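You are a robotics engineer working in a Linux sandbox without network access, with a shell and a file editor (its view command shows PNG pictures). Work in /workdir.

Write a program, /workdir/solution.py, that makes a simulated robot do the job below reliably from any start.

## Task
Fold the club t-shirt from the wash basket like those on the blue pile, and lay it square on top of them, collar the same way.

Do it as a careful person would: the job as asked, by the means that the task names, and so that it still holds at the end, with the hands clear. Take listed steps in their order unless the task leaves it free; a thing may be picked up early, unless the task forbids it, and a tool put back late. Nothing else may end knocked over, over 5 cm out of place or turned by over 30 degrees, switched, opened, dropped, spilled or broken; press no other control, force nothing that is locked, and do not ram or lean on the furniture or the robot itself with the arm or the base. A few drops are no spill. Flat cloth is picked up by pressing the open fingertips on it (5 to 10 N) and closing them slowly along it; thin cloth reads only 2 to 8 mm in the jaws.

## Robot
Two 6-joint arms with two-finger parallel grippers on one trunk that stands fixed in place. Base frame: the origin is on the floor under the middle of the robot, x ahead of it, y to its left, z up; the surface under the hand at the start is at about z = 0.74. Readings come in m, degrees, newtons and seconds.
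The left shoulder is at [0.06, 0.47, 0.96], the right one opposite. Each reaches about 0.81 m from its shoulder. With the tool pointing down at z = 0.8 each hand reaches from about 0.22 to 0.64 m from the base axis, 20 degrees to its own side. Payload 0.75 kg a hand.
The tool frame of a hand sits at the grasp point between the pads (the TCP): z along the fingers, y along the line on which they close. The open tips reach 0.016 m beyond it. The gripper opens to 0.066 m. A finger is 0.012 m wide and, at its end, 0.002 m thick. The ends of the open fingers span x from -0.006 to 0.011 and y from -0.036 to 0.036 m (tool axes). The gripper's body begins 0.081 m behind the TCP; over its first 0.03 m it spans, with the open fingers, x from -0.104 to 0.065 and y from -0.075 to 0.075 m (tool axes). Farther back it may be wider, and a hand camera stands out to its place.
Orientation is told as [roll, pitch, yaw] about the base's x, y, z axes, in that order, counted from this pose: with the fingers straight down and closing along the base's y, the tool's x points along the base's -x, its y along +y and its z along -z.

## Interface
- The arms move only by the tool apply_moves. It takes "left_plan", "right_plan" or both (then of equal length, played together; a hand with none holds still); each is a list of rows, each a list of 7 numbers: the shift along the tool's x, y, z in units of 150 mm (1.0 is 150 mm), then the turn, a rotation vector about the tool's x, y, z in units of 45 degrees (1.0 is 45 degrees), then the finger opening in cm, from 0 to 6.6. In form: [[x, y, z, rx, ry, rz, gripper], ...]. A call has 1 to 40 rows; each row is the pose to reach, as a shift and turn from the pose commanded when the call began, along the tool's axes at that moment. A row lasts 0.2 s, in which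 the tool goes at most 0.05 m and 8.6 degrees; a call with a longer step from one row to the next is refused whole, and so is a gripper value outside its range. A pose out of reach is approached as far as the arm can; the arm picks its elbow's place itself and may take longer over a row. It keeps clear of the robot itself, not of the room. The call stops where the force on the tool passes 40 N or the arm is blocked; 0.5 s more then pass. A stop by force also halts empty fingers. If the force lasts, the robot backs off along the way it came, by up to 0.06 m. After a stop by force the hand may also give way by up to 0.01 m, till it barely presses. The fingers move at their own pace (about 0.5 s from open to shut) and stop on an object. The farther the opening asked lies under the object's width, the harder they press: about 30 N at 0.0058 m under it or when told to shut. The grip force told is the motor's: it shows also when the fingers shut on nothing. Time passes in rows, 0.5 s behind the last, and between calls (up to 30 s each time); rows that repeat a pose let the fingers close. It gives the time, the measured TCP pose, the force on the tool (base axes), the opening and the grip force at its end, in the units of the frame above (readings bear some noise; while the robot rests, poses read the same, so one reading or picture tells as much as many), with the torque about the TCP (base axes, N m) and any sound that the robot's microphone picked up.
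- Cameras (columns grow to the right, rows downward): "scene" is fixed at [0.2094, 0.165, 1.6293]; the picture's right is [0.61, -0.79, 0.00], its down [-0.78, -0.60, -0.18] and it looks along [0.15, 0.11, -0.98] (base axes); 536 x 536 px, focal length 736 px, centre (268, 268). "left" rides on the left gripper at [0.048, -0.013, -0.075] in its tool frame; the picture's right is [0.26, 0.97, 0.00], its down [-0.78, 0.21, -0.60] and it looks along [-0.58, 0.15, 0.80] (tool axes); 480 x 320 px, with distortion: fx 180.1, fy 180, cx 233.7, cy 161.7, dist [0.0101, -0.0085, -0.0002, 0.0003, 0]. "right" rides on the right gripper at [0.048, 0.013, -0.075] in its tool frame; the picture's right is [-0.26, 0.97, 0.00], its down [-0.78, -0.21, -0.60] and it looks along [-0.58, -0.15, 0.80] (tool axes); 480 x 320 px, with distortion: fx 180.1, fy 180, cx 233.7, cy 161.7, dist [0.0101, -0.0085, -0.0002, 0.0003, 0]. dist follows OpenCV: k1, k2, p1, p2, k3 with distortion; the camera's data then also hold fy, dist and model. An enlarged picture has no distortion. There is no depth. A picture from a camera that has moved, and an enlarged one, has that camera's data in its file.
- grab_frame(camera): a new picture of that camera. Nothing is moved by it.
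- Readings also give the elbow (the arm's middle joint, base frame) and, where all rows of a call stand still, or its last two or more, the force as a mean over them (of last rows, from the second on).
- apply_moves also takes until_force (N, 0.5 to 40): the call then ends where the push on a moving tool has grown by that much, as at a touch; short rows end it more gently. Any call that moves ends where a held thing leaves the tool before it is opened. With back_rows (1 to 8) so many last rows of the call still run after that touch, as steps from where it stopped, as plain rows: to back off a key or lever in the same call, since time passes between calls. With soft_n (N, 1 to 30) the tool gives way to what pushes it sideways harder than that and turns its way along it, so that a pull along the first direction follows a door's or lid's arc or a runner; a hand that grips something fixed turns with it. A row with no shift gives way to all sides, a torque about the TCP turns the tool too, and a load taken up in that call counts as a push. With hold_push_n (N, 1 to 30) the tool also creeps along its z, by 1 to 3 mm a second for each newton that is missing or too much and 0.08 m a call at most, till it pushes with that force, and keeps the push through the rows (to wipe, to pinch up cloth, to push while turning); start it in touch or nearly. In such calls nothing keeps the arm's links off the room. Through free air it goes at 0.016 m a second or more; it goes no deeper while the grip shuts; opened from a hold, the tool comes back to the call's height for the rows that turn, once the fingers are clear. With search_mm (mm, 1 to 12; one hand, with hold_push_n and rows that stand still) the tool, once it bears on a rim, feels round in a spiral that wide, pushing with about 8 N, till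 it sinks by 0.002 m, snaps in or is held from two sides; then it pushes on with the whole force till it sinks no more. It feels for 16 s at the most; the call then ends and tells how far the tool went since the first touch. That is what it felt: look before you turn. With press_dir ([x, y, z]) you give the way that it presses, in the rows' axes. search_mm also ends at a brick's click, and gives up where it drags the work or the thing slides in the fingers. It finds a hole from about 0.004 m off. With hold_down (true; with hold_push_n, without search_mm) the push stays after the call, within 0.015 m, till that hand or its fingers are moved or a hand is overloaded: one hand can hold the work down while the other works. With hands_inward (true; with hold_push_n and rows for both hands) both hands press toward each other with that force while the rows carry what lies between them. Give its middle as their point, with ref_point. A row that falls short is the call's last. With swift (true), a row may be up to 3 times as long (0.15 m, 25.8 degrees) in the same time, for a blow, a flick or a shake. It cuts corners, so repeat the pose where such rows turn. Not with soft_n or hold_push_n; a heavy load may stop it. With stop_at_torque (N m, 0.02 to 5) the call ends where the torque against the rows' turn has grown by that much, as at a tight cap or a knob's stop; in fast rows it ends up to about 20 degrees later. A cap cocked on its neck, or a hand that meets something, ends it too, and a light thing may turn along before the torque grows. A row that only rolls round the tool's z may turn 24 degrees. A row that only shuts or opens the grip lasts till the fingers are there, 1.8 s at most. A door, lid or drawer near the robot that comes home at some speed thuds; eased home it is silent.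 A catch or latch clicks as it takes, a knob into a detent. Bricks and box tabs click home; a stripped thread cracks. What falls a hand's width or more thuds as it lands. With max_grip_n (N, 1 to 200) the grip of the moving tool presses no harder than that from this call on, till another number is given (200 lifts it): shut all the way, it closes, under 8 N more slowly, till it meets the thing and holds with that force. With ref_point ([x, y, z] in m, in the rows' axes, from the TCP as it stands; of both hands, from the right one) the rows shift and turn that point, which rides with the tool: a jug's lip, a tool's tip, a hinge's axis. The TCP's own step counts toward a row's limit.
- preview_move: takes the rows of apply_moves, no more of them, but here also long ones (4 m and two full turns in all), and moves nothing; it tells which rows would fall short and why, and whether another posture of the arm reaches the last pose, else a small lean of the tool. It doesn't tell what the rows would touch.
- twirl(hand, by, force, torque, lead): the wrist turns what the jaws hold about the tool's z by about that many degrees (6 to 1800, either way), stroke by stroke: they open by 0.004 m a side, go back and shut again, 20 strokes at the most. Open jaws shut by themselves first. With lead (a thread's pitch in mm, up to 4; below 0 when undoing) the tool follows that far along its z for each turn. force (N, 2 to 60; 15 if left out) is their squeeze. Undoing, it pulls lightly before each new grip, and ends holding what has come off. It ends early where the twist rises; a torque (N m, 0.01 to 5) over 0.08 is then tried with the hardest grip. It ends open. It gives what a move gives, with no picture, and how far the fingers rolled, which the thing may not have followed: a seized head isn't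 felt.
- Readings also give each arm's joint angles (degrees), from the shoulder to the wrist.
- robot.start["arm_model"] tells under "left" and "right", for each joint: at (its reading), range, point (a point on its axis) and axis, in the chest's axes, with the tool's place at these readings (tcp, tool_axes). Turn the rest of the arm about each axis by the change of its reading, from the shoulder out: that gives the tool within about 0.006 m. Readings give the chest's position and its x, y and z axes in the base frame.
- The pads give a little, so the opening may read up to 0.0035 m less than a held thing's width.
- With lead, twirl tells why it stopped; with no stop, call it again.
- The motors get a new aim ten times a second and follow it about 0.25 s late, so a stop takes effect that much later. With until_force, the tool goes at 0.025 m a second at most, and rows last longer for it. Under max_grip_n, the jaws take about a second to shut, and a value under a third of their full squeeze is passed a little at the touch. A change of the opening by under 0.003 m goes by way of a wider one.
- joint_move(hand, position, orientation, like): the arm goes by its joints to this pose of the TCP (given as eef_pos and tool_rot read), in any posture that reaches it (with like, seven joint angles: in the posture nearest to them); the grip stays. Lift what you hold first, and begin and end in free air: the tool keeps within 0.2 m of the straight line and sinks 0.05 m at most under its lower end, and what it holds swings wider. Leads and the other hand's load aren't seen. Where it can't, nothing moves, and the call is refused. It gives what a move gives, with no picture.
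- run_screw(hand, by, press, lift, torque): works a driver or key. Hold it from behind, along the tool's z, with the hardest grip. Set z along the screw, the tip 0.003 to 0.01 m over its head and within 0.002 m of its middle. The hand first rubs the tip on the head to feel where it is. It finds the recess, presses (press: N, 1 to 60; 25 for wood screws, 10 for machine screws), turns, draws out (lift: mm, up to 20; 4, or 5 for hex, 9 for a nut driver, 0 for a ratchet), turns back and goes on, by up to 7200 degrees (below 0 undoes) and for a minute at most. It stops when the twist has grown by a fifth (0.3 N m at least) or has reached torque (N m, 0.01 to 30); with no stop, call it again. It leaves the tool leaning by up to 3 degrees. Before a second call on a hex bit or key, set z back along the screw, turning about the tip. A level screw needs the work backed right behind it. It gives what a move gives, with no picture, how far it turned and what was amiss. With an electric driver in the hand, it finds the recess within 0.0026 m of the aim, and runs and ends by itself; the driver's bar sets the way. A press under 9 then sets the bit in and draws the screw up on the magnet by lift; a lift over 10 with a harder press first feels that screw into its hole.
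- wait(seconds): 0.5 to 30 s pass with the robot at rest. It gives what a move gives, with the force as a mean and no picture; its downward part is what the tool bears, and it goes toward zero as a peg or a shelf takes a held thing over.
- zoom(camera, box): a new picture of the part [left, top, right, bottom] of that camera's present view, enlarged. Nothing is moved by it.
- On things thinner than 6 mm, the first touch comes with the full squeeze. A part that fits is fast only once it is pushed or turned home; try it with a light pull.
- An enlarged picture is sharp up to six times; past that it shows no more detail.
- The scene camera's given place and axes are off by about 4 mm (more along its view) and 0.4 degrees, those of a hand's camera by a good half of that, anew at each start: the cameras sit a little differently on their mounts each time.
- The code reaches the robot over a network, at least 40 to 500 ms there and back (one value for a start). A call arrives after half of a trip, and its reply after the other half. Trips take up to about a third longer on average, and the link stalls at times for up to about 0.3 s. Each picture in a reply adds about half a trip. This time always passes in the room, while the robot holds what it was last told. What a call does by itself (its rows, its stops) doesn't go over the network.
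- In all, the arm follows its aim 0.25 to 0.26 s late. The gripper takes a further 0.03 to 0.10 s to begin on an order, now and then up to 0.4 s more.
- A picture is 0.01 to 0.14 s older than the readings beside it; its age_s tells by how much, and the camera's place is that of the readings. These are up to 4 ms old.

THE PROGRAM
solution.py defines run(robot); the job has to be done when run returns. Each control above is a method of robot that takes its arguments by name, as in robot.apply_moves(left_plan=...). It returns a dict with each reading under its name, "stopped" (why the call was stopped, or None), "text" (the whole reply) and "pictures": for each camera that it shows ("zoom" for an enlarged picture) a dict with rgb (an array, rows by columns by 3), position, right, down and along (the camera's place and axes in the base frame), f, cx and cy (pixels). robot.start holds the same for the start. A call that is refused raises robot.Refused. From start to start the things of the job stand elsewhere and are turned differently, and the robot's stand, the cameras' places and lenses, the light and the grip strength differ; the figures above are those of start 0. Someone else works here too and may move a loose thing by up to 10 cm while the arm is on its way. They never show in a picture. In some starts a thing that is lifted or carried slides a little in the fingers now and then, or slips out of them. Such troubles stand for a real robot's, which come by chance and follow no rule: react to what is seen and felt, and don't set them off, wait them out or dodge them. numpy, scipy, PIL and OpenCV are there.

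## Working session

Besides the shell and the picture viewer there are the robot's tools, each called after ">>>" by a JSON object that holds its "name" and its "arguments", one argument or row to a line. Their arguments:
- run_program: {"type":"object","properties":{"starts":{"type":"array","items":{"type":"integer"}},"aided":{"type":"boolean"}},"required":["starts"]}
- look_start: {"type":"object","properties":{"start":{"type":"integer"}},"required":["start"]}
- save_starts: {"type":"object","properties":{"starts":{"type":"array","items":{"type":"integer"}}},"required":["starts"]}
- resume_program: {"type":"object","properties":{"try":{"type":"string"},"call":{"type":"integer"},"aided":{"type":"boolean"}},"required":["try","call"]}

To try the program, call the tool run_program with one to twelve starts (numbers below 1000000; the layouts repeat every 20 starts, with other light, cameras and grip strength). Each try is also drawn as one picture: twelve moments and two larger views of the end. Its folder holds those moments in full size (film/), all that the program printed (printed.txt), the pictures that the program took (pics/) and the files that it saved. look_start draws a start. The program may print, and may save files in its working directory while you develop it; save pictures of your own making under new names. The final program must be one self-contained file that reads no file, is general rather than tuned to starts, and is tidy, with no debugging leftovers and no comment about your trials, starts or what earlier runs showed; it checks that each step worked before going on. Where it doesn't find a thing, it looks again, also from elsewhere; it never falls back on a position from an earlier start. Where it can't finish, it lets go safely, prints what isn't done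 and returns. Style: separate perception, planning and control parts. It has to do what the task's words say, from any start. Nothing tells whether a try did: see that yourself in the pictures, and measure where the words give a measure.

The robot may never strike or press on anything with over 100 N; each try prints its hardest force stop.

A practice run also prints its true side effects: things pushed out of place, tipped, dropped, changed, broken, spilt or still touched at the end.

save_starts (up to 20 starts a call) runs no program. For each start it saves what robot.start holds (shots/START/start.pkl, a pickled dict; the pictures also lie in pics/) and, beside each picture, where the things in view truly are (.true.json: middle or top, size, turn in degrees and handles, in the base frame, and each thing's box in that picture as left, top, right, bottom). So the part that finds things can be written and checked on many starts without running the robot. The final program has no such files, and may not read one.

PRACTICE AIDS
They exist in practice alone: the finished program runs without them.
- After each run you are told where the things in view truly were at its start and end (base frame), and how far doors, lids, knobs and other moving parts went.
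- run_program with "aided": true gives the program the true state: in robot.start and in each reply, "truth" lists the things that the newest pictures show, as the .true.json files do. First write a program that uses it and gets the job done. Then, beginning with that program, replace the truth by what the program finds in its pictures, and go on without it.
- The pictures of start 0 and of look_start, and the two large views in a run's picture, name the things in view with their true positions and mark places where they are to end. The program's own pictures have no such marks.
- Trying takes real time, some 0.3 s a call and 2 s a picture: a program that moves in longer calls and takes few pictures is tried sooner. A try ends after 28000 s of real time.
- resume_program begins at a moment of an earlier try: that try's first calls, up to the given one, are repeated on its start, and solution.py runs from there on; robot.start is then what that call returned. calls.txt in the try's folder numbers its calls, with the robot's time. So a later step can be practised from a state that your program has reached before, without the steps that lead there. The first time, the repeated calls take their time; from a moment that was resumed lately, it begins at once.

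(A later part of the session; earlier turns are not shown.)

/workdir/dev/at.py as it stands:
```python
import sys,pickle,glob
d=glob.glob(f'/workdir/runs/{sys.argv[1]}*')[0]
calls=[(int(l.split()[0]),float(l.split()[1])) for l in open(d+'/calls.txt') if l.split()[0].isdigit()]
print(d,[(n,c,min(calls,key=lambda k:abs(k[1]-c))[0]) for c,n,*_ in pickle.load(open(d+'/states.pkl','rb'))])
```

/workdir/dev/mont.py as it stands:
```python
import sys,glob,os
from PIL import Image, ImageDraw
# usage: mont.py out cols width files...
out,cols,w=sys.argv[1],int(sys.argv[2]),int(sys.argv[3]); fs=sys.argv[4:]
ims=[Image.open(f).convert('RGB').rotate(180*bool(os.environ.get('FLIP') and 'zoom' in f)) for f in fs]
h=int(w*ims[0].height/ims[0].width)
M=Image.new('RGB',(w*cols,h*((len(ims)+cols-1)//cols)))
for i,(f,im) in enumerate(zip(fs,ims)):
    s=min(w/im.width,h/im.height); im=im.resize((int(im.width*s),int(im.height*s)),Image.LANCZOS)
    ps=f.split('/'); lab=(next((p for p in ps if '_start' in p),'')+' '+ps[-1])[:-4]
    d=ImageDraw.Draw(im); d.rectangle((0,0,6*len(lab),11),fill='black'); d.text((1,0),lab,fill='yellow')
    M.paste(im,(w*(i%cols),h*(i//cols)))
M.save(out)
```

```bash
cd /workdir && sed -n 400,670p src/b_perception.py
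```

```text
                if 0.004 * np.sum(np.abs(line.to_own(self.edge.points)[:, 1]) < 0.012) > 0.27:
                    yield line

    def tip(self, direction, near=None, within=0.07):
        """The point of the edge that stands out farthest that way, if need be near a given point."""
        points = self.edge.points
        if near is not None:
            distance = length(points - near)
            points = points[distance <= max(within, distance.min())]
        return points[np.argmax(points @ direction)]

    def corners(self, direction):
        """The corners of the cloth, sharp ones that stand out that way first."""
        def merit(tip):
            fullness = np.sum(length(self.cells - tip) < 0.045) * (self.cover.patch.cell / 0.045) ** 2 / np.pi
            return tip @ direction - 2.5 * max(fullness - 0.3, 0)

        corners = []
        for tip in sorted((self.tip(heading(a)) for a in range(0, 360, 15)), key=merit, reverse=True):
            if all(length(tip - other) > 0.05 for other in corners):
                corners.append(tip)
        return corners

    def inward(self, tip):
        """The direction from a tip into the cloth behind it."""
        return unit(self.cells[length(self.cells - tip) < 0.06].mean(0) - tip)

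    def behind(self, tip):
        """Where to pinch to get hold of a tip."""
        return tip + 0.025 * self.inward(tip)


def find_cloths(view, table, thickness, besides=None):
    """The pieces of cloth on the table, the largest first, leaving out the folded `besides`."""
    patch = Patch((table.near - 0.08, table.right + 0.03), (table.far + 0.04, table.left + 0.08), 0.002)
    cover = Cover(view, patch, thickness)
    wanted = cover.cloth if besides is None else cover.cloth & ~besides.holds(patch.xy, 0.012)
    labels, _ = ndimage.label(wanted)
    areas = np.bincount(labels.ravel())[1:] * patch.cell ** 2
    return [Cloth(cover, labels == k + 1) for k in np.argsort(-areas) if areas[k] > 0.009]


def shift_seen(view, cloth, xy):
    """Where a close view has the cloth round a point, less where the map has it; and the misfit."""
    close = Cover(view, Patch.around(xy, 0.1, 0.002), cloth.cover.thickness)
    weight = np.exp(-0.5 * (length(close.patch.xy - xy) / 0.045) ** 2) * (close.seen & ~close.dark)
    weight = np.float32(weight / max(weight.sum(), 1))
    wide = Patch.around(xy, 0.13, 0.002)
    mapped = wide.blur(cloth.cover.patch.sample(cloth.cover.dye, wide.xy), 0.002)
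    dye = close.patch.blur(close.dye, 0.003)
    misfit = (cv2.matchTemplate(mapped ** 2, weight, cv2.TM_CCORR) + np.sum(weight * dye ** 2)
              - 2 * cv2.matchTemplate(mapped, weight * dye, cv2.TM_CCORR))
    shifts = -Patch.around(np.zeros(2), 0.03, 0.002).xy
    best = np.unravel_index(np.argmin(misfit + 15 * length(shifts) ** 2), misfit.shape)
    show('close', view, Patch.around(xy, 0.1, 0.001), None, [cloth.edge.points + shifts[best]], [xy, xy + shifts[best]], f'{shifts[best]} {misfit[best]:.3f}', cloth.cover.thickness)  #DBG
    return shifts[best], misfit[best]


class Lie:
    """A reading of the cloth as the flat shirt, with what is beyond a crease folded over or under."""

    def __init__(self, cloth, place, crease):
        if crease.to_own(place.to_table([HEM_X / 3, 0]))[1] < 0:
            place = Place(crease.mirror(place.xy), wrap(2 * crease.yaw - place.yaw))
        self.cloth, self.place, self.crease = cloth, place, crease
        flat = SHIRT.placed(place)
        self.beyond = crease.to_own(flat.points)[:, 1] < 0
        outline = flat.mirrored(crease, self.beyond)
        self.agreement = cloth.edge.agreement(outline, 0.012)
        cut = Outline(cloth.edge.points, cloth.edge.normals).part(crease.to_own(cloth.edge.points)[:, 1] > 0.02)
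        explained = Edge(*outline).agreement(cut, 0.013).mean()
        missing = np.clip(cloth.distance(outline.points) / 0.04 - 0.25, 0, 1).mean()
        cells = cloth.cells[::197]
        depths = [depth_in(SHIRT_CORNERS, place.to_own(xy)) for xy in (cells, crease.mirror(cells))]
        self.spill = np.mean(np.max(depths, axis=0) < -0.015)
        self.face_up = cloth.emblem is not None and \
            length(cloth.emblem - self.where(EMBLEM)) < 0.09 - 0.045 * min(cloth.emblem_area / EMBLEM_AREA, 1)
        self.score = explained - missing - self.spill - 0.03 * heading(place.yaw)[1]
        if cloth.emblem_area > 1e-3:
            self.score += 0.1 if self.face_up else -0.2
        self.outline, self.parts = outline, (explained, missing)  #DBG

    def where(self, own, place=None):
        """Where a point of the shirt lies."""
        xy = (place or self.place).to_table(own)
        return xy if self.crease.to_own(xy)[1] > 0 else self.crease.mirror(xy)

    def _is_free(self, own, margin):
        """Whether the part on the other side of the crease leaves this point of the shirt alone."""
        opposite = self.place.to_own(self.crease.mirror(self.place.to_table(own)))
        return depth_in(SHIRT_CORNERS, opposite)[0] < -margin

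    def _corner(self, own, inner, within):
        """Where to pinch the corner of the cloth that stands for this corner of the shirt."""
        xy = self.where(own)
        tip = self.cloth.tip(unit(xy - self.where(inner)), xy, within + 0.015)
        return self.cloth.behind(tip) if length(tip - xy) < within else None

    def _on_crease(self, own):
        return self.crease.to_own(self.where(own))[1] < 0.06

    def hem_corner(self, side):
        own = np.array([HEM_X, side * HEM_Y])
        if self._is_free(own, 0.0) or self._on_crease(own):
            return self._corner(own, own + [0.05, -0.03 * side], 0.075)
        return None

    def cuff_across(self, side):
        """The cuff diagonally across from that hem corner, unless the crease runs between the two."""
        own = CUFF * [1, -side]
        if self._on_crease(own):
            usable = not self._on_crease([HEM_X, side * HEM_Y])
        else:
            usable = self._is_free(own, 0.0)
        return self._corner(own, own + [0, 0.04 * side], 0.045) if usable else None

    def free_shoulder(self, side):
        for own in np.array([(-0.042, 0.115), (-0.032, 0.088), (-0.058, 0.15), (-0.075, 0.18)]) * [1, side]:
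            xy, points = self.where(own, self.top), self.cloth.edge.points
            rim = points[length(points - self.where(own + [0.03, 0])).argmin()]
            if self._is_free(own, 0.008) and length(rim - xy) < 0.06:
                inward = self.cloth.inward(rim)
                xy = xy + (0.021 - (xy - rim) @ inward) * inward
                on_cloth = self.cloth.distance(xy) == 0 and length(points - xy).min() > 0.012
                return xy if on_cloth else self.cloth.behind(rim)
        return None

    def folded(self, side):
        """What share of that side's edge lies close by the crease or beyond it."""
        points = self.place.to_table(SHIRT.points[SHIRT.points[:, 1] * side > 0.1])
        return np.mean(self.crease.to_own(points)[:, 1] < 0.03)

    def _fitted(self, keep, reach):
        keep = keep & ~self.beyond
        return self.cloth.edge.snap(SHIRT.part(keep), self.place, (reach,) * 4) if keep.sum() > 15 else self.place

    @property
    def top(self):
        """The shirt's place as its collar and shoulders have it."""
        x, y = SHIRT.points.T
        return self._fitted((x > -0.06) & (np.abs(y) < 0.17), 0.01)

    def bottom(self, side):
        """The shirt's place as the hem corner of that side has it."""
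        x, y = SHIRT.points.T
        return self._fitted((x < -0.28) & (y * side > 0), 0.015)

    def shows(self, x_range, y_range):
        """How well the stretch of the shirt's edge within these own coordinates is seen."""
        x, y = SHIRT.points.T
        keep = (min(x_range) <= x) & (x <= max(x_range)) & (min(y_range) <= y) & (y <= max(y_range))
        return self.agreement[keep].mean()

    def collar(self):
        return self.shows((-0.02, 0.02), (-0.06, 0.06))

    def shoulder(self, side):
        return self.shows((-0.06, 0.02), (0.055 * side, 0.15 * side))

    def sleeve(self, side):
        return self.shows((-0.19, 0), (0.16 * side, 0.3 * side))

    def flank(self, side):
        return self.shows((-0.41, -0.25), (0.14 * side, 0.2 * side))

    def hem(self, side):
        return self.shows((-0.45, -0.418), (0, 0.155 * side))


def read_lie(cloth):
    """The best reading of the cloth, with no crease or with one along a straight edge."""
    nowhere = Place(cloth.centre - [0, 2], 0.0)
    lies = [Lie(cloth, place, nowhere) for place in cloth.edge.candidates(SHIRT)]
    for crease in cloth.creases():
        crease = crease.shifted(0, -0.004)
        cut = Outline(cloth.edge.points, cloth.edge.normals).part(crease.to_own(cloth.edge.points)[:, 1] > 0.02)
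        unfolded = Edge(*np.hstack([cut, cut.mirrored(crease)]))
        lies += [Lie(cloth, place, crease) for place in unfolded.candidates(SHIRT, 60)]
    return max(lies, key=lambda lie: lie.score)


def find_emblem(cover, near, share=0.55):
    """The place of the emblem nearest to `near` of which that share shows, facing about the same way."""
    labels, count = ndimage.label(cover.red)
    blots = [cover.patch.xy[labels == k + 1] for k in range(count)]
    blots = [cells for cells in blots if len(cells) * cover.patch.cell ** 2 > share * EMBLEM_AREA]
    cells = min(blots, key=lambda cells: length(cells.mean(0) - near.xy), default=None)
    if cells is None or length(cells.mean(0) - near.xy) > 0.125:
        return None
    narrow_way = np.linalg.eigh(np.cov(cells.T))[1][:, 0]
    return Place(cells.mean(0), near.yaw + wrap(bearing(narrow_way) - near.yaw, 180))


class Folded:
    """A shirt that is folded to a rectangle: its middle, its size, and how neat it is."""

    def __init__(self, cloth, yaw=None):
        self.cloth, self.thickness = cloth, cloth.cover.thickness
        sides = cv2.minAreaRect(cloth.cells[::7].astype(np.float32))[1]
        if yaw is not None:
            sides = np.ptp(Place(cloth.centre, yaw).to_own(cloth.edge.points), axis=0)
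        outline = folded_outline(max(sides), min(sides) - 0.01)
        places = [p for p in cloth.edge.candidates(outline) if yaw is None or abs(wrap(p.yaw - yaw)) < 45]
        self._measure(max(places, key=lambda p: cloth.edge.agreement(outline.placed(p)).mean(),
                          default=Place(cloth.centre, yaw)))
        for _ in range(2):
            self._measure(cloth.edge.snap(self.outline, self.neck, reaches=(0.03,) * 4))
        self._judge()

    @property
    def neck(self):
        return self.place.shifted(self.long / 2 - COLLAR_X)

    @property
    def outline(self):
        return folded_outline(self.long, self.wide)

    def _measure(self, place):
        points = place.to_own(self.cloth.edge.points)
        normals = self.cloth.edge.normals @ place.axes.T

        def side(direction):
            facing = normals @ direction
            return np.median(points[facing >= min(0.85, facing.max())] @ direction)

        top, bottom = points[:, 0].max(), -side([-1, 0])
        left, right = side([0, 1]), -side([0, -1])
        self.long, self.wide = max(top - bottom, 0.1), max(left - right, 0.05)
        self.place = place.shifted((top + bottom) / 2, (left + right) / 2)

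    def _judge(self):
        cover, points = self.cloth.cover, self.neck.to_own(self.cloth.edge.points)
        depths = depth_in(self.outline.points, points[points[:, 0] < -0.025])
        self.bulge, self.dent = -depths.min(initial=0), depths.max(initial=0)
        furrows = cover.patch.xy[cover.furrows()]
        from_neck = length(furrows - self.neck.xy)
        emblem = find_emblem(cover, self.neck.shifted(*EMBLEM))
        on_show = self.holds(furrows, -0.018) & (from_neck > 0.06) & (from_neck < 0.22) \
            & (np.abs((emblem or self.neck).to_own(furrows)[:, 1]) < 0.06)
        self.wrinkled = on_show.sum() * cover.patch.cell ** 2
        self.emblem = emblem and Place(self.neck.to_own(emblem.xy), emblem.yaw - self.place.yaw)

    def holds(self, xy, margin=0.0):
        half = np.array([self.long, self.wide]) / 2 + margin
        return (np.abs(self.place.to_own(xy)) <= half).all(-1)

    def surroundings(self, margin):
        """The corners of a rectangle that leaves that margin round the shirt."""
        half = np.array([self.long, self.wide]) / 2 + margin
        return self.place.to_table(half * [(1, 1), (-1, 1), (-1, -1), (1, -1)])

    def follow(self, view, table):
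        """The shirt as it lies now, near its place and maybe touching another; None if it lost its shape."""
        cloths = find_cloths(view, table, self.thickness)
        emblem = cloths and find_emblem(cloths[0].cover, self.neck.shifted(*self.emblem.xy), 0.3)
        if not emblem:
            return None
        cloth = min(cloths, key=lambda cloth: cloth.distance(emblem.xy))
        neck = Place(emblem.xy, emblem.yaw - self.emblem.yaw).shifted(*-self.emblem.xy)
        guess = neck  #DBG
        neck = cloth.edge.snap(self.outline, neck, reaches=(0.01,) * 4)
        log('follow', neck.shifted(COLLAR_X - self.long / 2), guess.to_own(neck.xy), round(neck.yaw - guess.yaw, 1), cloth.edge.agreement(self.outline.placed(neck)).mean().round(2))  #DBG
        if cloth.edge.agreement(self.outline.placed(neck)).mean() < 0.45:
            return None
        moved = copy(self)
        moved.cloth, moved.place = cloth, neck.shifted(COLLAR_X - self.long / 2)
        cloth.view = view  #DBG
        return moved
```

```bash
cd /workdir && ls runs | tail -14; python3 dev/at.py 067_start300; grep -n "halve" runs/067_start300/log.txt | head -3; awk '/halve/{c++} c>=1 && c<=2' runs/067_start300/log.txt | cut -c1-260 | head -60
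```

```text
066_start292
066_start298
067_start300
067_start302
067_start304
067_start305
067_start308
067_start309
067_start311
067_start314
067_start315
067_start316
067_start317
067_start319
/workdir/runs/067_start300 [('survey', 0, 1), ('park_basket', 6.4, 5), ('park_basket', 21.0, 14), ('park_basket', 40.3, 22), ('spread', 44.3, 23), ('spread', 66.8, 36), ('spread', 93.3, 50), ('spread', 119.8, 66), ('spread', 147.8, 81), ('spread', 174.3, 96), ('spread', 200.2, 111), ('spread', 227.3, 127), ('spread', 257.8, 142), ('halve', 291.4, 158), ('halve', 305.4, 167), ('halve', 321.5, 178), ('halve', 338.0, 189), ('halve', 354.3, 200), ('halve', 370.2, 211), ('halve', 386.4, 222), ('halve', 402.3, 233), ('halve', 418.2, 244), ('tidy_up', 434.6, 255)]
230:STEP halve at 291.4
244:STEP halve at 305.4
260:STEP halve at 321.5
STEP halve at 291.4
  294.1 l [0.25 0.6  1.07] e[-1 -3 -8] F[1 1 1] tilt 0 gap 36.4 q[-34 -24 114   0  92  -5] t2
  294.1 r [ 0.109 -0.275  1.459] e[-2  3 -5] F[ 0 -1 -3] tilt 61 gap 66.1 q[ 81 -20  34  -5 105 142] t2
register [ 4.1  0.1 -0.2] own [3.8 0.4 1.6] {'near': (221, 0.0, 0.001), 'left': (114, 0.0, 0.001), 'far': (81, -0.0, 0.001)} [-0.008 -0.     0.006]
FOLDED |strip [ 0.373 -0.164] -99.1|L 0.431 W 0.171 b 0.008 d 0.010|em [-3 10] 2 wr 0.2 TRUE [[0.42, 0.047, 0.745], [0.37, 0.041, 0.741], [0.4, -0.293, 0.746], [0.294, -0.271, 0.741]] neck [0.347, -0.365, 0.742] top 0.768 box [[0.433, -0.375], [0.489, 0.042], 
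NOTE fine
  299.8 l [ 0.313 -0.116  0.874] e[-22  30  43] F[ 1 -3  1] tilt 20 gap 50.4 q[ 72  45  50 -14  71  49] t3
  299.8 r [ 0.444 -0.137  0.874] e[  7 -19 -10] F[3 2 0] tilt 20 gap 50.1 q[34 48 55 12 93 44] t3
TEXT ["left joints allow a turn about the tool's z of: [220.0, -120.0]", "right joints allow a turn about the tool's z of: [130.0, -220.0]", 'the right forearm leant on something, up to 14 N', 'stops so far: 2, the hardest at 40 N', 'stopped in row 11 (left ha
SETBACK stopped in row 11 (left hand): the force on the tool passed its limit at 40 N (the readings are from after the stop); the commanded pose is now the measured one
  300.7 l [ 0.291 -0.086  0.927] e[-1  4 -7] F[-1  0 -1] tilt 20 gap 50.4 q[ 72  45  50 -14  73  49] t1
  302.6 l [ 0.291 -0.086  1.047] e[-1  3  5] F[-2  2 -1] tilt 23 gap 50.4 q[ 71  42  29 -11  89  43] t1
  303.5 r [ 0.451 -0.156  0.874] e[-1 -5 -7] F[1 0 0] tilt 20 gap 50.1 q[33 48 55 13 95 44] t1
  305.4 r [ 0.451 -0.156  0.994] e[ 2 -4  1] F[0 0 0] tilt 20 gap 50.1 q[ 33  47  31  14 118  50] t1
STEP halve at 305.4
ANCHOR left 306.5 None [ -1.   0. -12.] 1.6670448807733518
ANCHOR right 307.5 None [ 0. -0. -7.] 0.8096347491382804
  310.5 l [0.25 0.6  1.07] e[ 1  1 -3] F[1 1 1] tilt 0 gap 36.4 q[-35 -23 112   0  92  -5] t3
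  310.5 r [ 0.109 -0.275  1.459] e[-2  3 -6] F[ 2 -1 -3] tilt 61 gap 66.1 q[ 81 -20  35  -4 105 143] t3
register [ 4.2 -0.1  0. ] own [3.9 0.5 1.3] {'near': (222, 0.0, 0.001), 'left': (111, -0.0, 0.001), 'far': (78, -0.0, 0.001)} [-0.01  -0.     0.006]
FOLDED |strip [ 0.373 -0.164] -99.2|L 0.431 W 0.170 b 0.007 d 0.010|em [-4  9] 1 wr 0.3 TRUE [[0.42, 0.047, 0.745], [0.37, 0.041, 0.741], [0.4, -0.293, 0.746], [0.294, -0.271, 0.741]] neck [0.347, -0.365, 0.742] top 0.768 box [[0.433, -0.375], [0.489, 0.042], 
NOTE fine
  316.1 l [ 0.313 -0.116  0.874] e[-21  36  24] F[ 1 -4 -4] tilt 18 gap 50.4 q[ 72  46  51 -14  71  48] t3
  316.1 r [ 0.444 -0.137  0.874] e[-16  -1  -5] F[2 2 0] tilt 20 gap 50.1 q[37 46 58 12 93 44] t3
TEXT ["left joints allow a turn about the tool's z of: [220.0, -120.0]", "right joints allow a turn about the tool's z of: [130.0, -220.0]", 'the right forearm leant on something, up to 25 N', 'stops so far: 3, the hardest at 40 N', 'stopped in row 11 (right h
SETBACK stopped in row 11 (right hand): the arm was blocked; the commanded pose is now the measured one
  317.0 l [ 0.292 -0.08   0.908] e[-12  21  38] F[ 0  1 -1] tilt 18 gap 50.4 q[ 72  39  55 -13  76  48] t1
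  318.8 l [ 0.292 -0.08   1.028] e[-10  22  53] F[-1  4 -2] tilt 20 gap 50.4 q[ 71  40  26 -10  97  42] t1
  319.8 r [ 0.428 -0.138  0.88 ] e[ 3 -7 -3] F[ 0  0 -1] tilt 20 gap 50.1 q[36 45 58 13 94 44] t1
  321.5 r [ 0.428 -0.138  1.   ] e[ 5 -7  0] F[-1  0 -1] tilt 20 gap 50.1 q[ 36  44  36  14 116  49] t1
```

```bash
cd /workdir && for s in 302 305 308 309 311 314 315 316 317 319; do ls runs/067_start$s/*top.png | tail -1; done > /tmp/l.txt; python3 dev/mont.py /tmp/m.png 5 380 $(cat /tmp/l.txt); cat /tmp/l.txt
```

```text
runs/067_start302/d040_top.png
runs/067_start305/d039_top.png
runs/067_start308/d065_top.png
runs/067_start309/d087_top.png
runs/067_start311/d071_top.png
runs/067_start314/d039_top.png
runs/067_start315/d042_top.png
runs/067_start316/d047_top.png
runs/067_start317/d050_top.png
runs/067_start319/d039_top.png
```

View /tmp/m.png

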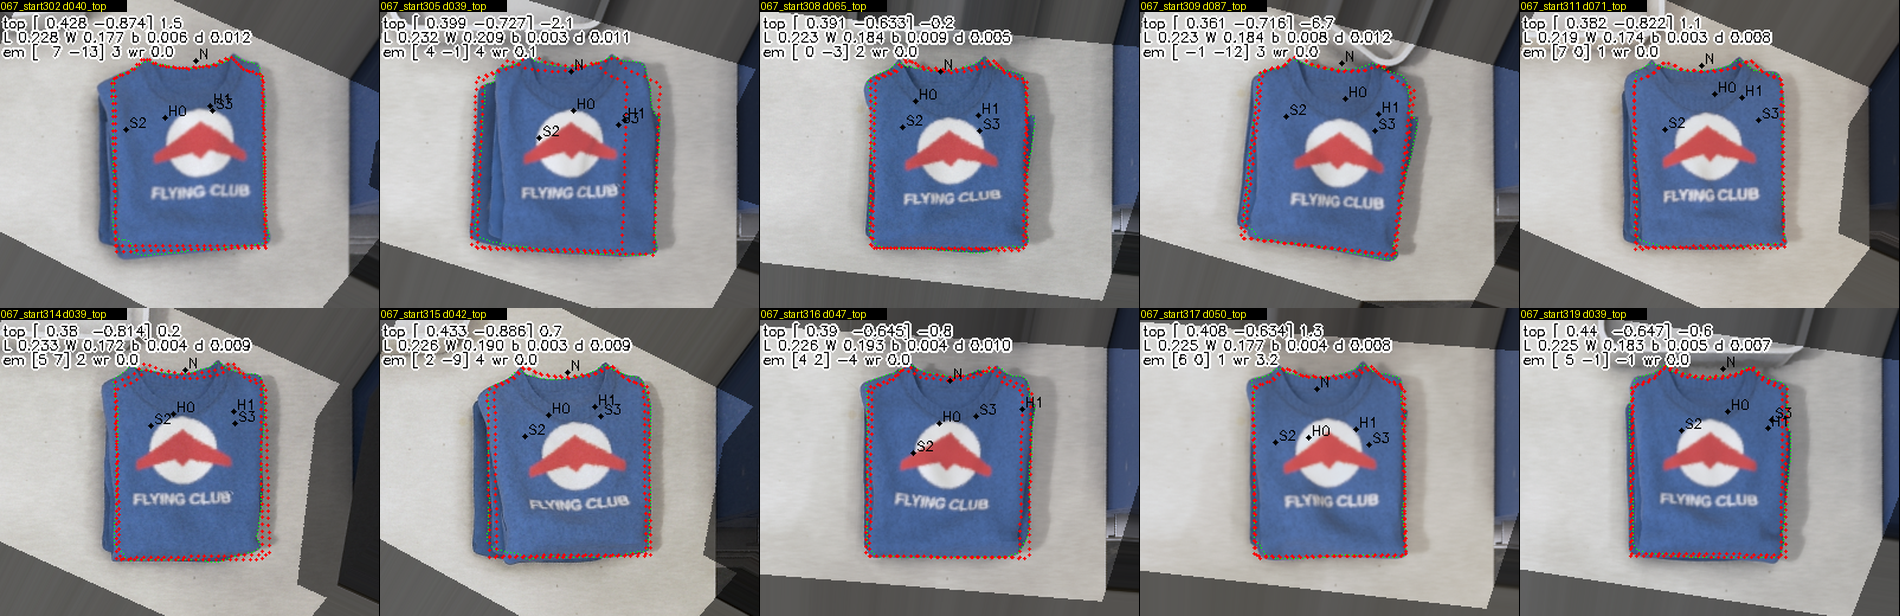

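```bash
cd /workdir && grep -h "TEXT" runs/067_start300/log.txt | cut -c120-600; for d in runs/06[4-7]_start*; do echo $d; awk '/STEP halve/{f=1;n=0;next} f&&/^  [0-9.]+ [lr] /{n++; if(n==3||n==4)print} /STEP/{f=0}' $d/log.txt | cut -c1-130 | head -4; done
```

```text
hand): the arm was blocked; the commanded pose is now the measured one']
of: [130.0, -220.0]", 'the right forearm leant on something, up to 14 N', 'stops so far: 2, the hardest at 40 N', 'stopped in row 11 (left hand): the force on the tool passed its limit at 40 N (the readings are from after the stop); the commanded pose is now the measured one']
of: [130.0, -220.0]", 'the right forearm leant on something, up to 25 N', 'stops so far: 3, the hardest at 40 N', 'stopped in row 11 (right hand): the arm was blocked; the commanded pose is now the measured one']
of: [130.0, -210.0]", 'the right forearm leant on something, up to 8 N', 'stops so far: 4, the hardest at 40 N', 'stopped in row 11 (left hand): the force on the tool passed its limit at 40 N (the readings are from after the stop); the commanded pose is now the measured one']
of: [130.0, -220.0]", 'the right forearm leant on something, up to 13 N', 'stops so far: 5, the hardest at 40 N', 'stopped in row 11 (right hand): the arm was blocked; the commanded pose is now the measured one']
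of: [130.0, -220.0]", 'the right forearm leant on something, up to 28 N', 'stops so far: 6, the hardest at 40 N', 'stopped in row 11 (right hand): the arm was blocked (forearm on the other arm); the commanded pose is now the measured one']
of: [130.0, -210.0]", 'the right forearm leant on something, up to 26 N', 'stops so far: 7, the hardest at 40 N', 'stopped in row 11 (right hand): the arm was blocked; the commanded pose is now the measured one']
of: [130.0, -210.0]", 'the right forearm leant on something, up to 5 N', 'stops so far: 8, the hardest at 40 N', 'stopped in row 11 (left hand): the force on the tool passed its limit at 40 N (the readings are from after the stop); the commanded pose is now the measured one']
of: [130.0, -210.0]", 'the right forearm leant on something, up to 10 N', 'stops so far: 9, the hardest at 40 N', 'stopped in row 11 (left hand): the force on the tool passed its limit at 40 N (the readings are from after the stop); the commanded pose is now the measured one']
of: [130.0, -210.0]", 'the right forearm leant on something, up to 34 N', 'stops so far: 10, the hardest at 40 N', 'stopped in row 11 (right hand): the arm was blocked (forearm on the other arm); the commanded pose is now the measured one']
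runs/064_start240
runs/064_start242
runs/064_start244
  212.5 l [ 0.327 -0.116  0.874] e[ 2  9 -9] F[-2  4  0] tilt 30 gap 50.4 q[ 72  54  44 -24  66  57] t3
  212.5 r [ 0.449 -0.142  0.874] e[ -5  -5 -11] F[-4 -3  0] tilt 20 gap 49.7 q[35 47 57 14 92 46] t3
runs/064_start249
runs/064_start250
runs/064_start255
  370.4 l [ 0.332 -0.118  0.874] e[ -2  10 -15] F[-1  4 -1] tilt 32 gap 50.3 q[ 72  53  48 -27  61  58] t3
  370.4 r [ 0.458 -0.148  0.874] e[ -1  -6 -10] F[-2 -2  1] tilt 20 gap 49.7 q[33 48 55 14 92 46] t3
runs/065_start260
runs/065_start262
  214.3 l [ 0.323 -0.135  0.873] e[ -4   6 -14] F[0 5 0] tilt 36 gap 49.8 q[ 74  53  50 -29  55  55] t2
  214.3 r [ 0.451 -0.16   0.874] e[ 3 -6 -8] F[-3 -2  1] tilt 20 gap 50.2 q[32 46 58 14 92 43] t2
runs/065_start264
  199.4 l [ 0.318 -0.13   0.874] e[ -5  11 -15] F[-1  4  0] tilt 30 gap 50.1 q[ 72  53  49 -21  59  47] t2
  199.4 r [ 0.438 -0.158  0.874] e[ -5  -6 -11] F[-3 -2  0] tilt 20 gap 49.8 q[34 42 66 14 88 44] t2
runs/065_start269
  293.7 l [ 0.329 -0.14   0.873] e[ -4   5 -17] F[-1  3  0] tilt 38 gap 50.4 q[ 73  53  51 -30  51  54] t2
  293.7 r [ 0.461 -0.172  0.874] e[-6 -2 -9] F[-4 -2  0] tilt 20 gap 50.0 q[31 45 60 14 91 43] t2
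runs/065_start270
  345.2 l [ 0.322 -0.127  0.874] e[  1   9 -13] F[-2  3  0] tilt 30 gap 49.6 q[ 72  54  47 -21  60  48] t2
  345.2 r [ 0.45  -0.153  0.874] e[-1 -5 -7] F[-4 -2 -1] tilt 20 gap 49.6 q[33 46 57 14 92 44] t2
runs/065_start273
  358.3 l [ 0.319 -0.126  0.874] e[ -4   7 -15] F[-1  4  0] tilt 28 gap 50.0 q[ 72  54  45 -20  62  46] t3
  358.3 r [ 0.443 -0.153  0.874] e[-4 -1 -8] F[-2 -2  0] tilt 20 gap 50.0 q[34 44 61 14 90 44] t3
runs/066_start281
  290.1 l [ 0.31  -0.123  0.874] e[  0   9 -14] F[-1  4  0] tilt 24 gap 50.6 q[ 71  54  45 -15  64  39] t2
  290.1 r [ 0.449 -0.152  0.874] e[ 0 -4 -9] F[-3 -2  0] tilt 20 gap 49.9 q[33 47 57 14 92 44] t2
runs/066_start283
  446.8 l [ 0.323 -0.133  0.874] e[ -4   9 -18] F[0 4 1] tilt 32 gap 50.0 q[ 72  53  49 -23  56  47] t2
  446.8 r [ 0.455 -0.164  0.874] e[ -2  -7 -10] F[-3 -2  0] tilt 20 gap 49.5 q[32 45 60 14 91 44] t2
runs/066_start286
runs/066_start287
  206.0 l [ 0.321 -0.129  0.874] e[ -4   8 -17] F[-1  4 -1] tilt 30 gap 50.0 q[ 72  54  46 -22  60  48] t2
  206.0 r [ 0.45  -0.156  0.874] e[ -2  -5 -10] F[-3 -2  0] tilt 20 gap 49.8 q[33 46 59 14 91 43] t2
runs/066_start292
  286.9 l [ 0.317 -0.119  0.874] e[ -4   7 -16] F[-2  4  0] tilt 26 gap 50.2 q[ 72  55  43 -19  66  49] t2
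  286.9 r [ 0.446 -0.148  0.874] e[-4 -4 -6] F[-3 -1  0] tilt 20 gap 49.9 q[34 45 59 14 91 45] t2
runs/066_start298
  199.4 l [ 0.328 -0.119  0.874] e[ -5   4 -12] F[-2  3 -1] tilt 30 gap 49.6 q[ 72  55  43 -24  65  54] t2
  199.4 r [ 0.468 -0.155  0.874] e[-2 -6 -6] F[-4 -2  0] tilt 20 gap 50.0 q[32 49 53 14 94 46] t2
runs/067_start300
  299.8 l [ 0.313 -0.116  0.874] e[-22  30  43] F[ 1 -3  1] tilt 20 gap 50.4 q[ 72  45  50 -14  71  49] t3
  299.8 r [ 0.444 -0.137  0.874] e[  7 -19 -10] F[3 2 0] tilt 20 gap 50.1 q[34 48 55 12 93 44] t3
  316.1 l [ 0.313 -0.116  0.874] e[-21  36  24] F[ 1 -4 -4] tilt 18 gap 50.4 q[ 72  46  51 -14  71  48] t3
  316.1 r [ 0.444 -0.137  0.874] e[-16  -1  -5] F[2 2 0] tilt 20 gap 50.1 q[37 46 58 12 93 44] t3
runs/067_start302
  213.3 l [ 0.328 -0.127  0.874] e[ -5   7 -14] F[-2  4  0] tilt 34 gap 50.3 q[ 73  54  47 -28  60  57] t3
  213.3 r [ 0.457 -0.153  0.874] e[ 0 -8 -7] F[-4 -3  0] tilt 20 gap 50.0 q[32 47 56 14 93 43] t3
runs/067_start304
  916.8 l [ 0.323 -0.112  0.874] e[  2   8 -10] F[-1  4 -1] tilt 28 gap 50.0 q[ 72  54  44 -23  66  56] t2
  916.8 r [ 0.452 -0.139  0.874] e[ -4  -4 -11] F[-3 -2  0] tilt 20 gap 50.0 q[35 49 54 14 93 46] t2
runs/067_start305
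  215.9 l [ 0.321 -0.131  0.874] e[  2   5 -17] F[-1  4  0] tilt 30 gap 49.9 q[ 72  55  44 -21  60  46] t3
  215.9 r [ 0.458 -0.164  0.874] e[ -6  -6 -10] F[-3 -3  0] tilt 20 gap 49.7 q[32 45 60 14 90 44] t3
runs/067_start308
  250.6 l [ 0.325 -0.131  0.873] e[ -9   3 -16] F[-1  3  0] tilt 36 gap 49.9 q[ 74  54  49 -30  57  58] t2
  250.6 r [ 0.457 -0.162  0.874] e[-1  0 -4] F[-3 -2  0] tilt 20 gap 50.0 q[32 47 56 14 93 44] t2
  528.2 l [ 0.321 -0.129  0.874] e[  2   5 -14] F[0 4 0] tilt 30 gap 49.8 q[ 72  55  44 -21  61  47] t2
  528.2 r [ 0.459 -0.16   0.874] e[-2 -2 -5] F[-3 -3  1] tilt 20 gap 49.6 q[32 47 56 14 93 44] t2
runs/067_start309
  348.2 l [ 0.322 -0.137  0.874] e[ -8   7 -16] F[-1  4  1] tilt 34 gap 49.7 q[ 73  53  49 -26  55  50] t2
  348.2 r [ 0.455 -0.168  0.874] e[-3 -3 -7] F[-3 -3  0] tilt 20 gap 49.7 q[32 45 60 14 91 43] t2
  747.5 l [ 0.319 -0.137  0.874] e[ -4   5 -11] F[-1  3 -1] tilt 34 gap 50.4 q[ 73  54  47 -25  57  50] t2
  747.5 r [ 0.455 -0.168  0.874] e[-3  1 -7] F[-4 -2  1] tilt 20 gap 49.7 q[32 45 59 14 91 43] t2
runs/067_start311
  639.4 l [ 0.315 -0.127  0.874] e[ -2   9 -14] F[0 4 0] tilt 28 gap 50.6 q[ 72  54  46 -20  62  47] t2
  639.4 r [ 0.446 -0.154  0.874] e[-7 -2 -8] F[-3 -1  0] tilt 20 gap 49.9 q[34 44 61 14 90 44] t2
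runs/067_start314
  211.4 l [ 0.318 -0.134  0.874] e[ -1   4 -11] F[-2  4 -1] tilt 32 gap 50.2 q[ 72  54  45 -22  59  47] t3
  211.4 r [ 0.453 -0.166  0.874] e[ -4  -3 -11] F[-3 -2  0] tilt 20 gap 50.0 q[32 45 61 14 90 44] t3
runs/067_start315
  282.1 l [ 0.32  -0.128  0.874] e[ -4   8 -13] F[-1  5 -1] tilt 28 gap 50.0 q[ 72  54  44 -19  63  45] t2
  282.1 r [ 0.454 -0.158  0.874] e[  3  -5 -12] F[-4 -3  1] tilt 20 gap 49.7 q[32 47 57 14 92 44] t2
runs/067_start316
  313.9 l [ 0.322 -0.139  0.874] e[ -2   6 -14] F[-1  5  0] tilt 34 gap 50.4 q[ 73  54  47 -24  56  48] t3
  313.9 r [ 0.461 -0.162  0.874] e[-1 -2 -5] F[-3 -2  1] tilt 20 gap 49.8 q[32 48 53 13 95 41] t3
runs/067_start317
  326.7 l [ 0.331 -0.13   0.873] e[ -5  10 -13] F[-1  4  0] tilt 38 gap 49.9 q[ 74  52  52 -33  55  61] t2
  326.7 r [ 0.464 -0.156  0.874] e[ -5  -4 -11] F[-5 -2  0] tilt 20 gap 49.6 q[33 48 54 13 93 43] t2
runs/067_start319
  228.4 l [ 0.324 -0.127  0.874] e[ -4   6 -11] F[-1  4  0] tilt 32 gap 49.9 q[ 73  54  47 -25  60  54] t2
  228.4 r [ 0.454 -0.156  0.874] e[-8 -5 -7] F[-2 -2  0] tilt 20 gap 49.7 q[33 45 60 14 91 44] t2
```

```bash
cd /workdir && ls runs/067_start305 | grep -v "^d0" ; head -5 runs/067_start305/calls.txt | cut -c1-300; tail -3 runs/067_start305/printed.txt; for d in runs/06[0-7]_start*; do awk -v d=$d '/^STEP/{s=$2" "$4} /^TEXT/{t=$0; sub(/.*joints allow[^"]*"/,"",t); if (t ~ /leant|blocked|force/) print d, s, t}' $d/log.txt; done | grep -v start300 | cut -c1-260
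```

```text
calls.txt
film
film.png
log.txt
pics
printed.txt
solution.py
states.pkl
1 0.8 s joint_move
2 1.6 s joint_move
3 4.6 s apply_moves
4 4.7 s grab_frame
5 6.1 s wait
return_pile: the fingers rode up on the pile
runs/061_start223 fold_across 171.1 , 'stops so far: 1', 'stopped in row 11 (left hand): the arm was blocked; the commanded pose is now the measured one']
runs/062_start223 halve 171.1 , 'stops so far: 1, the hardest at 42 N', 'stopped in row 13 (right hand): the force on the tool passed its limit at 42 N (the readings are from after the stop); the commanded pose is now the measured one']
runs/062_start223 halve 171.1 , 'stops so far: 2, the hardest at 42 N', 'stopped in row 5 (left hand): the arm was blocked (hand on the other arm); the commanded pose is now the measured one']
runs/064_start240 park_basket 18.7 , 'stops so far: 1', 'stopped in row 10 (right hand): the arm was blocked; the commanded pose is now the measured one']
runs/064_start240 spread 115.8 , 'stops so far: 2', 'stopped in row 9 (right hand): the arm was blocked; the commanded pose is now the measured one']
runs/064_start240 spread 132.8 , 'stops so far: 3', 'stopped in row 9 (right hand): the arm was blocked; the commanded pose is now the measured one']
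runs/064_start240 spread 226.2 , 'stops so far: 4', 'stopped in row 10 (right hand): the arm was blocked; the commanded pose is now the measured one']
runs/064_start240 spread 284.8 , 'stops so far: 5', 'stopped in row 9 (right hand): the arm was blocked; the commanded pose is now the measured one']
runs/064_start255 fetch_pile 418.7 , 'stops so far: 1, the hardest at 40 N', 'stopped in row 2 (right hand): the force on the tool passed its limit at 40 N (the readings are from after the stop); the commanded pose is now the measured one']
runs/064_start255 tidy_up 544.3 , 'stops so far: 2, the hardest at 40 N', 'stopped in row 2 (left hand): the force on the tool passed its limit at 40 N (the readings are from after the stop); the commanded pose is now the measured one']
runs/065_start260 spread 152.7 , 'stops so far: 1', 'stopped in row 12 (right hand): the arm was blocked; the commanded pose is now the measured one']
runs/065_start264 return_pile 344.2 , 'stops so far: 1, the hardest at 40 N', 'stopped in row 3 (left hand): the force on the tool passed its limit at 40 N (the readings are from after the stop); the commanded pose is now the measured one']
runs/065_start264 return_pile 360.3 , 'stops so far: 2, the hardest at 40 N', 'stopped in row 3 (left hand): the force on the tool passed its limit at 40 N (the readings are from after the stop); the commanded pose is now the measured one']
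runs/065_start264 return_pile 376.2 , 'stops so far: 3, the hardest at 40 N', 'stopped in row 3 (left hand): the force on the tool passed its limit at 40 N (the readings are from after the stop); the commanded pose is now the measured one']
runs/065_start264 return_pile 391.8 , 'stops so far: 4, the hardest at 40 N', 'stopped in row 3 (left hand): the force on the tool passed its limit at 40 N (the readings are from after the stop); the commanded pose is now the measured one']
runs/065_start264 return_pile 407.7 , 'stops so far: 5, the hardest at 40 N', 'stopped in row 3 (left hand): the force on the tool passed its limit at 40 N (the readings are from after the stop); the commanded pose is now the measured one']
runs/065_start264 return_pile 423.3 , 'stops so far: 6, the hardest at 40 N', 'stopped in row 3 (left hand): the force on the tool passed its limit at 40 N (the readings are from after the stop); the commanded pose is now the measured one']
runs/065_start264 return_pile 439.0 , 'stops so far: 7, the hardest at 40 N', 'stopped in row 3 (left hand): the force on the tool passed its limit at 40 N (the readings are from after the stop); the commanded pose is now the measured one']
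runs/065_start264 return_pile 454.9 , 'stops so far: 8, the hardest at 40 N', 'stopped in row 3 (left hand): the force on the tool passed its limit at 40 N (the readings are from after the stop); the commanded pose is now the measured one']
runs/065_start264 return_pile 470.5 , 'stops so far: 9, the hardest at 40 N', 'stopped in row 2 (right hand): the force on the tool passed its limit at 40 N (the readings are from after the stop); the commanded pose is now the measured one']
runs/065_start264 tidy_up 545.8 , 'stops so far: 10, the hardest at 40 N', 'stopped in row 2 (right hand): the force on the tool passed its limit at 40 N (the readings are from after the stop); the commanded pose is now the measured one']
runs/065_start264 tidy_up 583.0 , 'stops so far: 11, the hardest at 41 N', 'stopped in row 3 (right hand): the force on the tool passed its limit at 41 N (the readings are from after the stop); the commanded pose is now the measured one']
runs/065_start269 stack 413.4 , 'stops so far: 1', "stopped in row 2 (left hand): the arm was blocked (hand on the robot's body); the commanded pose is now the measured one"]
runs/067_start304 spread 435.6 , 'stops so far: 1', "stopped in row 2 (right hand): the arm was blocked (hand on the robot's body); the commanded pose is now the measured one"]
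runs/067_start304 spread 435.6 , 'stops so far: 2', "stopped in row 1 (right hand): the arm was blocked (hand on the robot's body); the commanded pose is now the measured one"]
runs/067_start309 spread 243.8 , 'stops so far: 1', "stopped in row 3 (right hand): the arm was blocked (hand on the robot's body); the commanded pose is now the measured one"]
runs/067_start311 spread 267.1 , 'stops so far: 1', "stopped in row 3 (right hand): the arm was blocked (hand on the robot's body); the commanded pose is now the measured one"]
```

```bash
cd /workdir && cat src/z_debug.py; cat dev/fin.py
```

```text
import time as _time
_dbg = {'file': None, 'n': 0}
np.set_printoptions(precision=3, suppress=True, linewidth=250, legacy='1.25')
def log(*a):
    if _dbg['file'] is None: _dbg['file'] = open('log.txt', 'w')
    print(*a, file=_dbg['file'], flush=True)
def lie_text(l):
    f = lambda g: f'{g(-1):.1f}/{g(1):.1f}'
    return f'sc {l.score:.2f}={l.parts[0]:.2f}-{l.parts[1]:.2f} sp {l.spill:.2f} yaw {l.place.yaw:.0f} up {int(l.face_up)} A {l.cloth.area:.3f}|co {l.collar():.1f} sh {f(l.shoulder)} sl {f(l.sleeve)}|fl {f(l.flank)} he {f(l.hem)}'
def draw(view, patch, cloth=None, shapes=(), marks=(), text='', h=0.004):
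    c, seen = view.top(patch, h)
    im = np.ascontiguousarray((215 * np.clip(c, 0, 1.2) ** 0.8 * (0.45 + 0.55 * seen[..., None])).clip(0, 255).astype(np.uint8)[::-1, ::-1])
    px = lambda p: (int(round(im.shape[1] - 1 - (p[1] - patch.low[1]) / patch.cell)), int(round(im.shape[0] - 1 - (p[0] - patch.low[0]) / patch.cell)))
    if cloth is not None:
        for p in cloth.edge.points: cv2.circle(im, px(p), 0, (0, 255, 0), -1)
    for s in shapes:
        for p in s: cv2.circle(im, px(p), 1, (255, 0, 0), -1)
    for k, p in enumerate(marks): cv2.circle(im, px(p), 4, ((255, 255, 0), (255, 0, 255))[k % 2], 2)
    for k, t in enumerate(text.split('|')):
        cv2.putText(im, t, (2, 11 + 12 * k), 0, 0.38, (255, 255, 255), 3); cv2.putText(im, t, (2, 11 + 12 * k), 0, 0.38, (0, 0, 0), 1)
    return im
def show(name, *a, **k):
    _dbg['n'] += 1
    cv2.imwrite(f"d{_dbg['n']:03d}_{name}.png", draw(*a, **k)[..., ::-1])
WORK = Patch((0.17, -0.52), (0.77, 0.18), 0.0025)
import pickle as _pickle, os as _os, copy as _copy
def note_truth(reply):
    for t in reply.get('truth') or []:
        if t['name'].startswith('blue club'): _dbg['truth'] = t
    _dbg['others'] = [t for t in reply.get('truth') or [] if t['name'].startswith('folded')] or _dbg.get('others', [])
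def truth_text():
    t = _dbg.get('truth')
    return f"TRUE {t['own_corners']} neck {t['neck']} top {t['top_z']} box {[c[:2] for c in t.get('corners', [])]}" if t else ''
def pile_text():
    return ' '.join(f"{t['centre']} {t['yaw'] + 90:.0f}" for t in _dbg.get('others', []))
def label_truth(im, patch):
    t = _dbg.get('truth')
    if t:
        for n, p in zip(('H0', 'H1', 'S2', 'S3', 'N'), t['own_corners'] + [t['neck']]):
            q = (int(im.shape[1] - 1 - (p[1] - patch.low[1]) / patch.cell), int(im.shape[0] - 1 - (p[0] - patch.low[0]) / patch.cell))
            cv2.circle(im, q, 2, (0, 0, 0), -1); cv2.putText(im, n, (q[0] + 3, q[1] - 2), 0, 0.36, (0, 0, 0), 1)
def show(name, view, patch, *a, **k):
    _dbg['n'] += 1
    im = draw(view, patch, *a, **k)
    if name not in ('close', 'basket', 'pile'): label_truth(im, patch)
    cv2.imwrite(f"d{_dbg['n']:03d}_{name}.png", im[..., ::-1])
def dump(name, view, table):
    d = dict(view.__dict__); d['colour'] = np.float16(d['colour'])
    _pickle.dump(dict(view=d, table=table._asdict(), truth=_dbg.get('truth')), open(f"d{_dbg['n']:03d}_{name}.pkl", 'wb'))
def show_lie(job, lie, move):
    act = move.name.upper() + (f'{move.way:+d}' if move.name == 'side' else '')
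    log('LIE', act, lie_text(lie), truth_text())
    show('lie', lie.cloth.view, WORK, None, [lie.outline.points[::2]], [g.xy for g in move.grips], f'|{act} {lie.score:.2f} A {lie.cloth.area:.3f} up {int(lie.face_up)}')
    dump('lie', lie.cloth.view, job.table)
def show_folded(name, view, f, other=None):
    em = f.emblem and f'{((f.emblem.xy - EMBLEM) * 1000).round().astype(int)} {f.emblem.yaw:.0f}'
    text = f'|{name} {f.place.xy} {f.place.yaw:.1f}|L {f.long:.3f} W {f.wide:.3f} b {f.bulge:.3f} d {f.dent:.3f}|em {em} wr {f.wrinkled * 1e4:.1f}'
    log('FOLDED', text, truth_text() if name != 'pile' else '')
    if name in ('pile', 'top'): log('PILE', pile_text())
    r = 0.26 if name == 'strip' else 0.182
    show(name, view, Patch(f.place.xy - [r, r * 16 / 13], f.place.xy + [r - 1e-6, r * 16 / 13 - 1e-6], r / 130), f.cloth, [g.neck.to_table(g.outline.points) for g in (f, other) if g], [], text, f.cloth.cover.thickness)
    dump(name, view, _dbg['job'].table)
def show_pair(view, packet, pile):
    own = pile.place.to_own(packet.place.xy)
    if packet is not pile: log('NOTE', f'rel {(own * 1000).round().astype(int)} {packet.place.yaw - pile.place.yaw:.1f}')
    if packet is not pile or pile.thickness == STACK: log(truth_text())
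    log('PILE seen', pile.place.xy, round(pile.place.yaw, 1), pile_text())
    c = (packet.place.xy + pile.place.xy) / 2
    show('pair', view, Patch(c - [.26, .32], c + [.26 - 1e-6, .32 - 1e-6], .002), None, [g.neck.to_table(g.outline.points) for g in (packet, pile)], [], f'|{own} {packet.place.yaw - pile.place.yaw:.1f}', .02)
    dump('pair', view, _dbg['job'].table)
STOP_BEFORE = @STOP@
MAX_CLOCK = @CLOCK@
RESUME = @RESUME@
def _plain(v):
    if isinstance(v, Place): return ('Place', v.xy, v.yaw)
    if isinstance(v, Table): return ('Table', v._asdict())
    if isinstance(v, Folded): return ('Folded', {k: _plain(x) for k, x in v.__dict__.items() if k != 'cloth'})
    return v
def _unplain(v):
    if isinstance(v, tuple) and v and isinstance(v[0], str):
        if v[0] == 'Place': return Place(*v[1:])
        if v[0] == 'Table': return Table(v[1]['near'], v[1]['left'])
        if v[0] == 'Folded':
            f = Folded.__new__(Folded); f.__dict__.update({k: _unplain(x) for k, x in v[1].items()}); return f
    return v
def dbg_step(job, step):
    clock = _dbg.get('clock', 0); _dbg['job'] = job
    log(f'STEP {step.__name__} at {clock}')
    st = {k: _plain(v) for k, v in job.__dict__.items() if k not in ('hands', 'plan')}
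    _dbg.setdefault('states', []).append((clock, step.__name__, st, [(tuple(a.told), a.table_offset) for a in job.hands.arms]))
    _pickle.dump(_dbg['states'], open('states.pkl', 'wb'))
    _dbg['stop'] = _dbg.get('stop') or step.__name__ in STOP_BEFORE or clock > MAX_CLOCK and step.__name__ in ('spread', 'start_over')
    return _dbg['stop']
def dbg_watch(hands, path):
    for pair in path:
        hands.move_both([pair], 0.03)
        for c in ('right', 'scene'): note_truth(hands.robot.grab_frame(camera=c))
        t = _dbg['truth']; log('   W', t['own_corners'], t['neck'], pile_text())
    return path[-1:] * 2 + [[p._replace(p=p.p - 0.001 * UP) for p in path[-1]]]
def dbg_side(hands):
    if 'side' not in _dbg:
        k = hands.left.kinematics; p = at((0.26, -0.05), 0.22)
        hands.travel({hands.left: Pose(p, pointing(k.azimuth(p), 14), OPEN)}); hands.pause()
        v = hands.view('left'); c = _dbg['job'].pile.place
        _dbg['side'] = v.box_around(c.to_table([(-.15, -.15), (.33, .2), (-.15, .2), (.33, -.15)]))
        b = _dbg['side']; d = min(12, b[1]); _dbg['side'] = [b[0], b[1] - d, b[2], b[3] - d]
    hands.robot.zoom(camera='left', box=_dbg['side'])
def dbg_transfer(hands, path, shift):
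    dbg_side(hands)
    for pose in path[:-1]:
        hands.move({hands.right: [pose._replace(p=pose.p + shift)]}); dbg_side(hands)
    return path[-1:]
def dbg_resume(job):
    if not RESUME: return None
    clock = job.hands.robot.start['clock']
    c, name, st, arms = min(_pickle.load(open(RESUME + '/states.pkl', 'rb')), key=lambda s: abs(s[0] - clock))
    log('resumed', clock, c, name); _dbg['clock'] = clock
    job.__dict__.update({k: _unplain(v) for k, v in st.items()})
    for a, (told, off) in zip(job.hands.arms, arms): a.told, a.table_offset = Pose(*told), off
    job.plan = Planner(job.hands.left.kinematics, job.hands.right.kinematics, job.table); _dbg['job'] = job
    job.pile_home = job.pile_home or job.pile.place
    for a in job.hands.arms: a.told_is_guess = 'top' not in st
    return getattr(job, {'fold_across': 'halve'}.get(name, name))
def dbg_predrag(job, strip):
    keep = dict(X); X.update(extra=0.17, stops=[(0, .03, .5), (-.02, .03, .5), (-.045, .03, .5)])
    try: return job.plan.half_fold(strip, job.pile)
    finally: X.update(keep)
"""true offsets of the cloth on the pile at the first inspect: fin.py 065"""
import sys,re,glob,numpy as np
for f in sorted(sum((glob.glob(f'/workdir/runs/{r}_*/log.txt') for r in sys.argv[1:]),[])):
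    L=open(f).read().splitlines(); step=None; prev=None; pk=None; rel=None; sh=[]
    for i,l in enumerate(L):
        if l.startswith('STEP'): prev,step=step,l.split()[1]
        if l.startswith('FOLDED |packet'): pk=(pk or '')+' '+re.search(r'L \S+ W \S+',l)[0]
        if l.startswith('FOLDED |strip'): pk=None
        if l.startswith('shift') and step=='stack': sh=(sh+[l.split('[')[1].split(']')[0].split()])[-2:]
        if l.startswith('PILE seen') and step=='stack': seen=l.split(']')[0][10:]
        if l.startswith('FOLDED |top') and prev=='stack' and 'box' in l:
            box=np.array(eval(l.split('box ')[1])); m=re.findall(r'\[(\S+), (\S+), (\S+)\] (\S+)',L[i+1])
            neck=np.array(eval(l.split('neck ')[1].split(' top')[0]))[:2]
            if not m: continue
            c=np.array(m[0][:2],float); a=np.radians(float(m[0][3])); R=np.array([[np.cos(a),np.sin(a)],[-np.sin(a),np.cos(a)]])
            o=(box-c)@R.T; xs=np.sort(o[:,0]); ys=np.sort(o[:,1])
            print(f.split('/')[-2], 'near %+.0f far %+.0f right %+.0f left %+.0f'%tuple(1000*np.array([xs[:2].mean()+.1145,xs[2:].mean()-.1145,ys[:2].mean()+.0945,ys[2:].mean()-.0945])),'neck',((neck-c)@R.T*1000).round(),'top',l.split(' top ')[1].split()[0],'pile',m[0][:2],m[-1][:2],'seen',seen,'sh',sh,'|',pk,'|',re.search(r'L \S+ W \S+',l)[0])
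```

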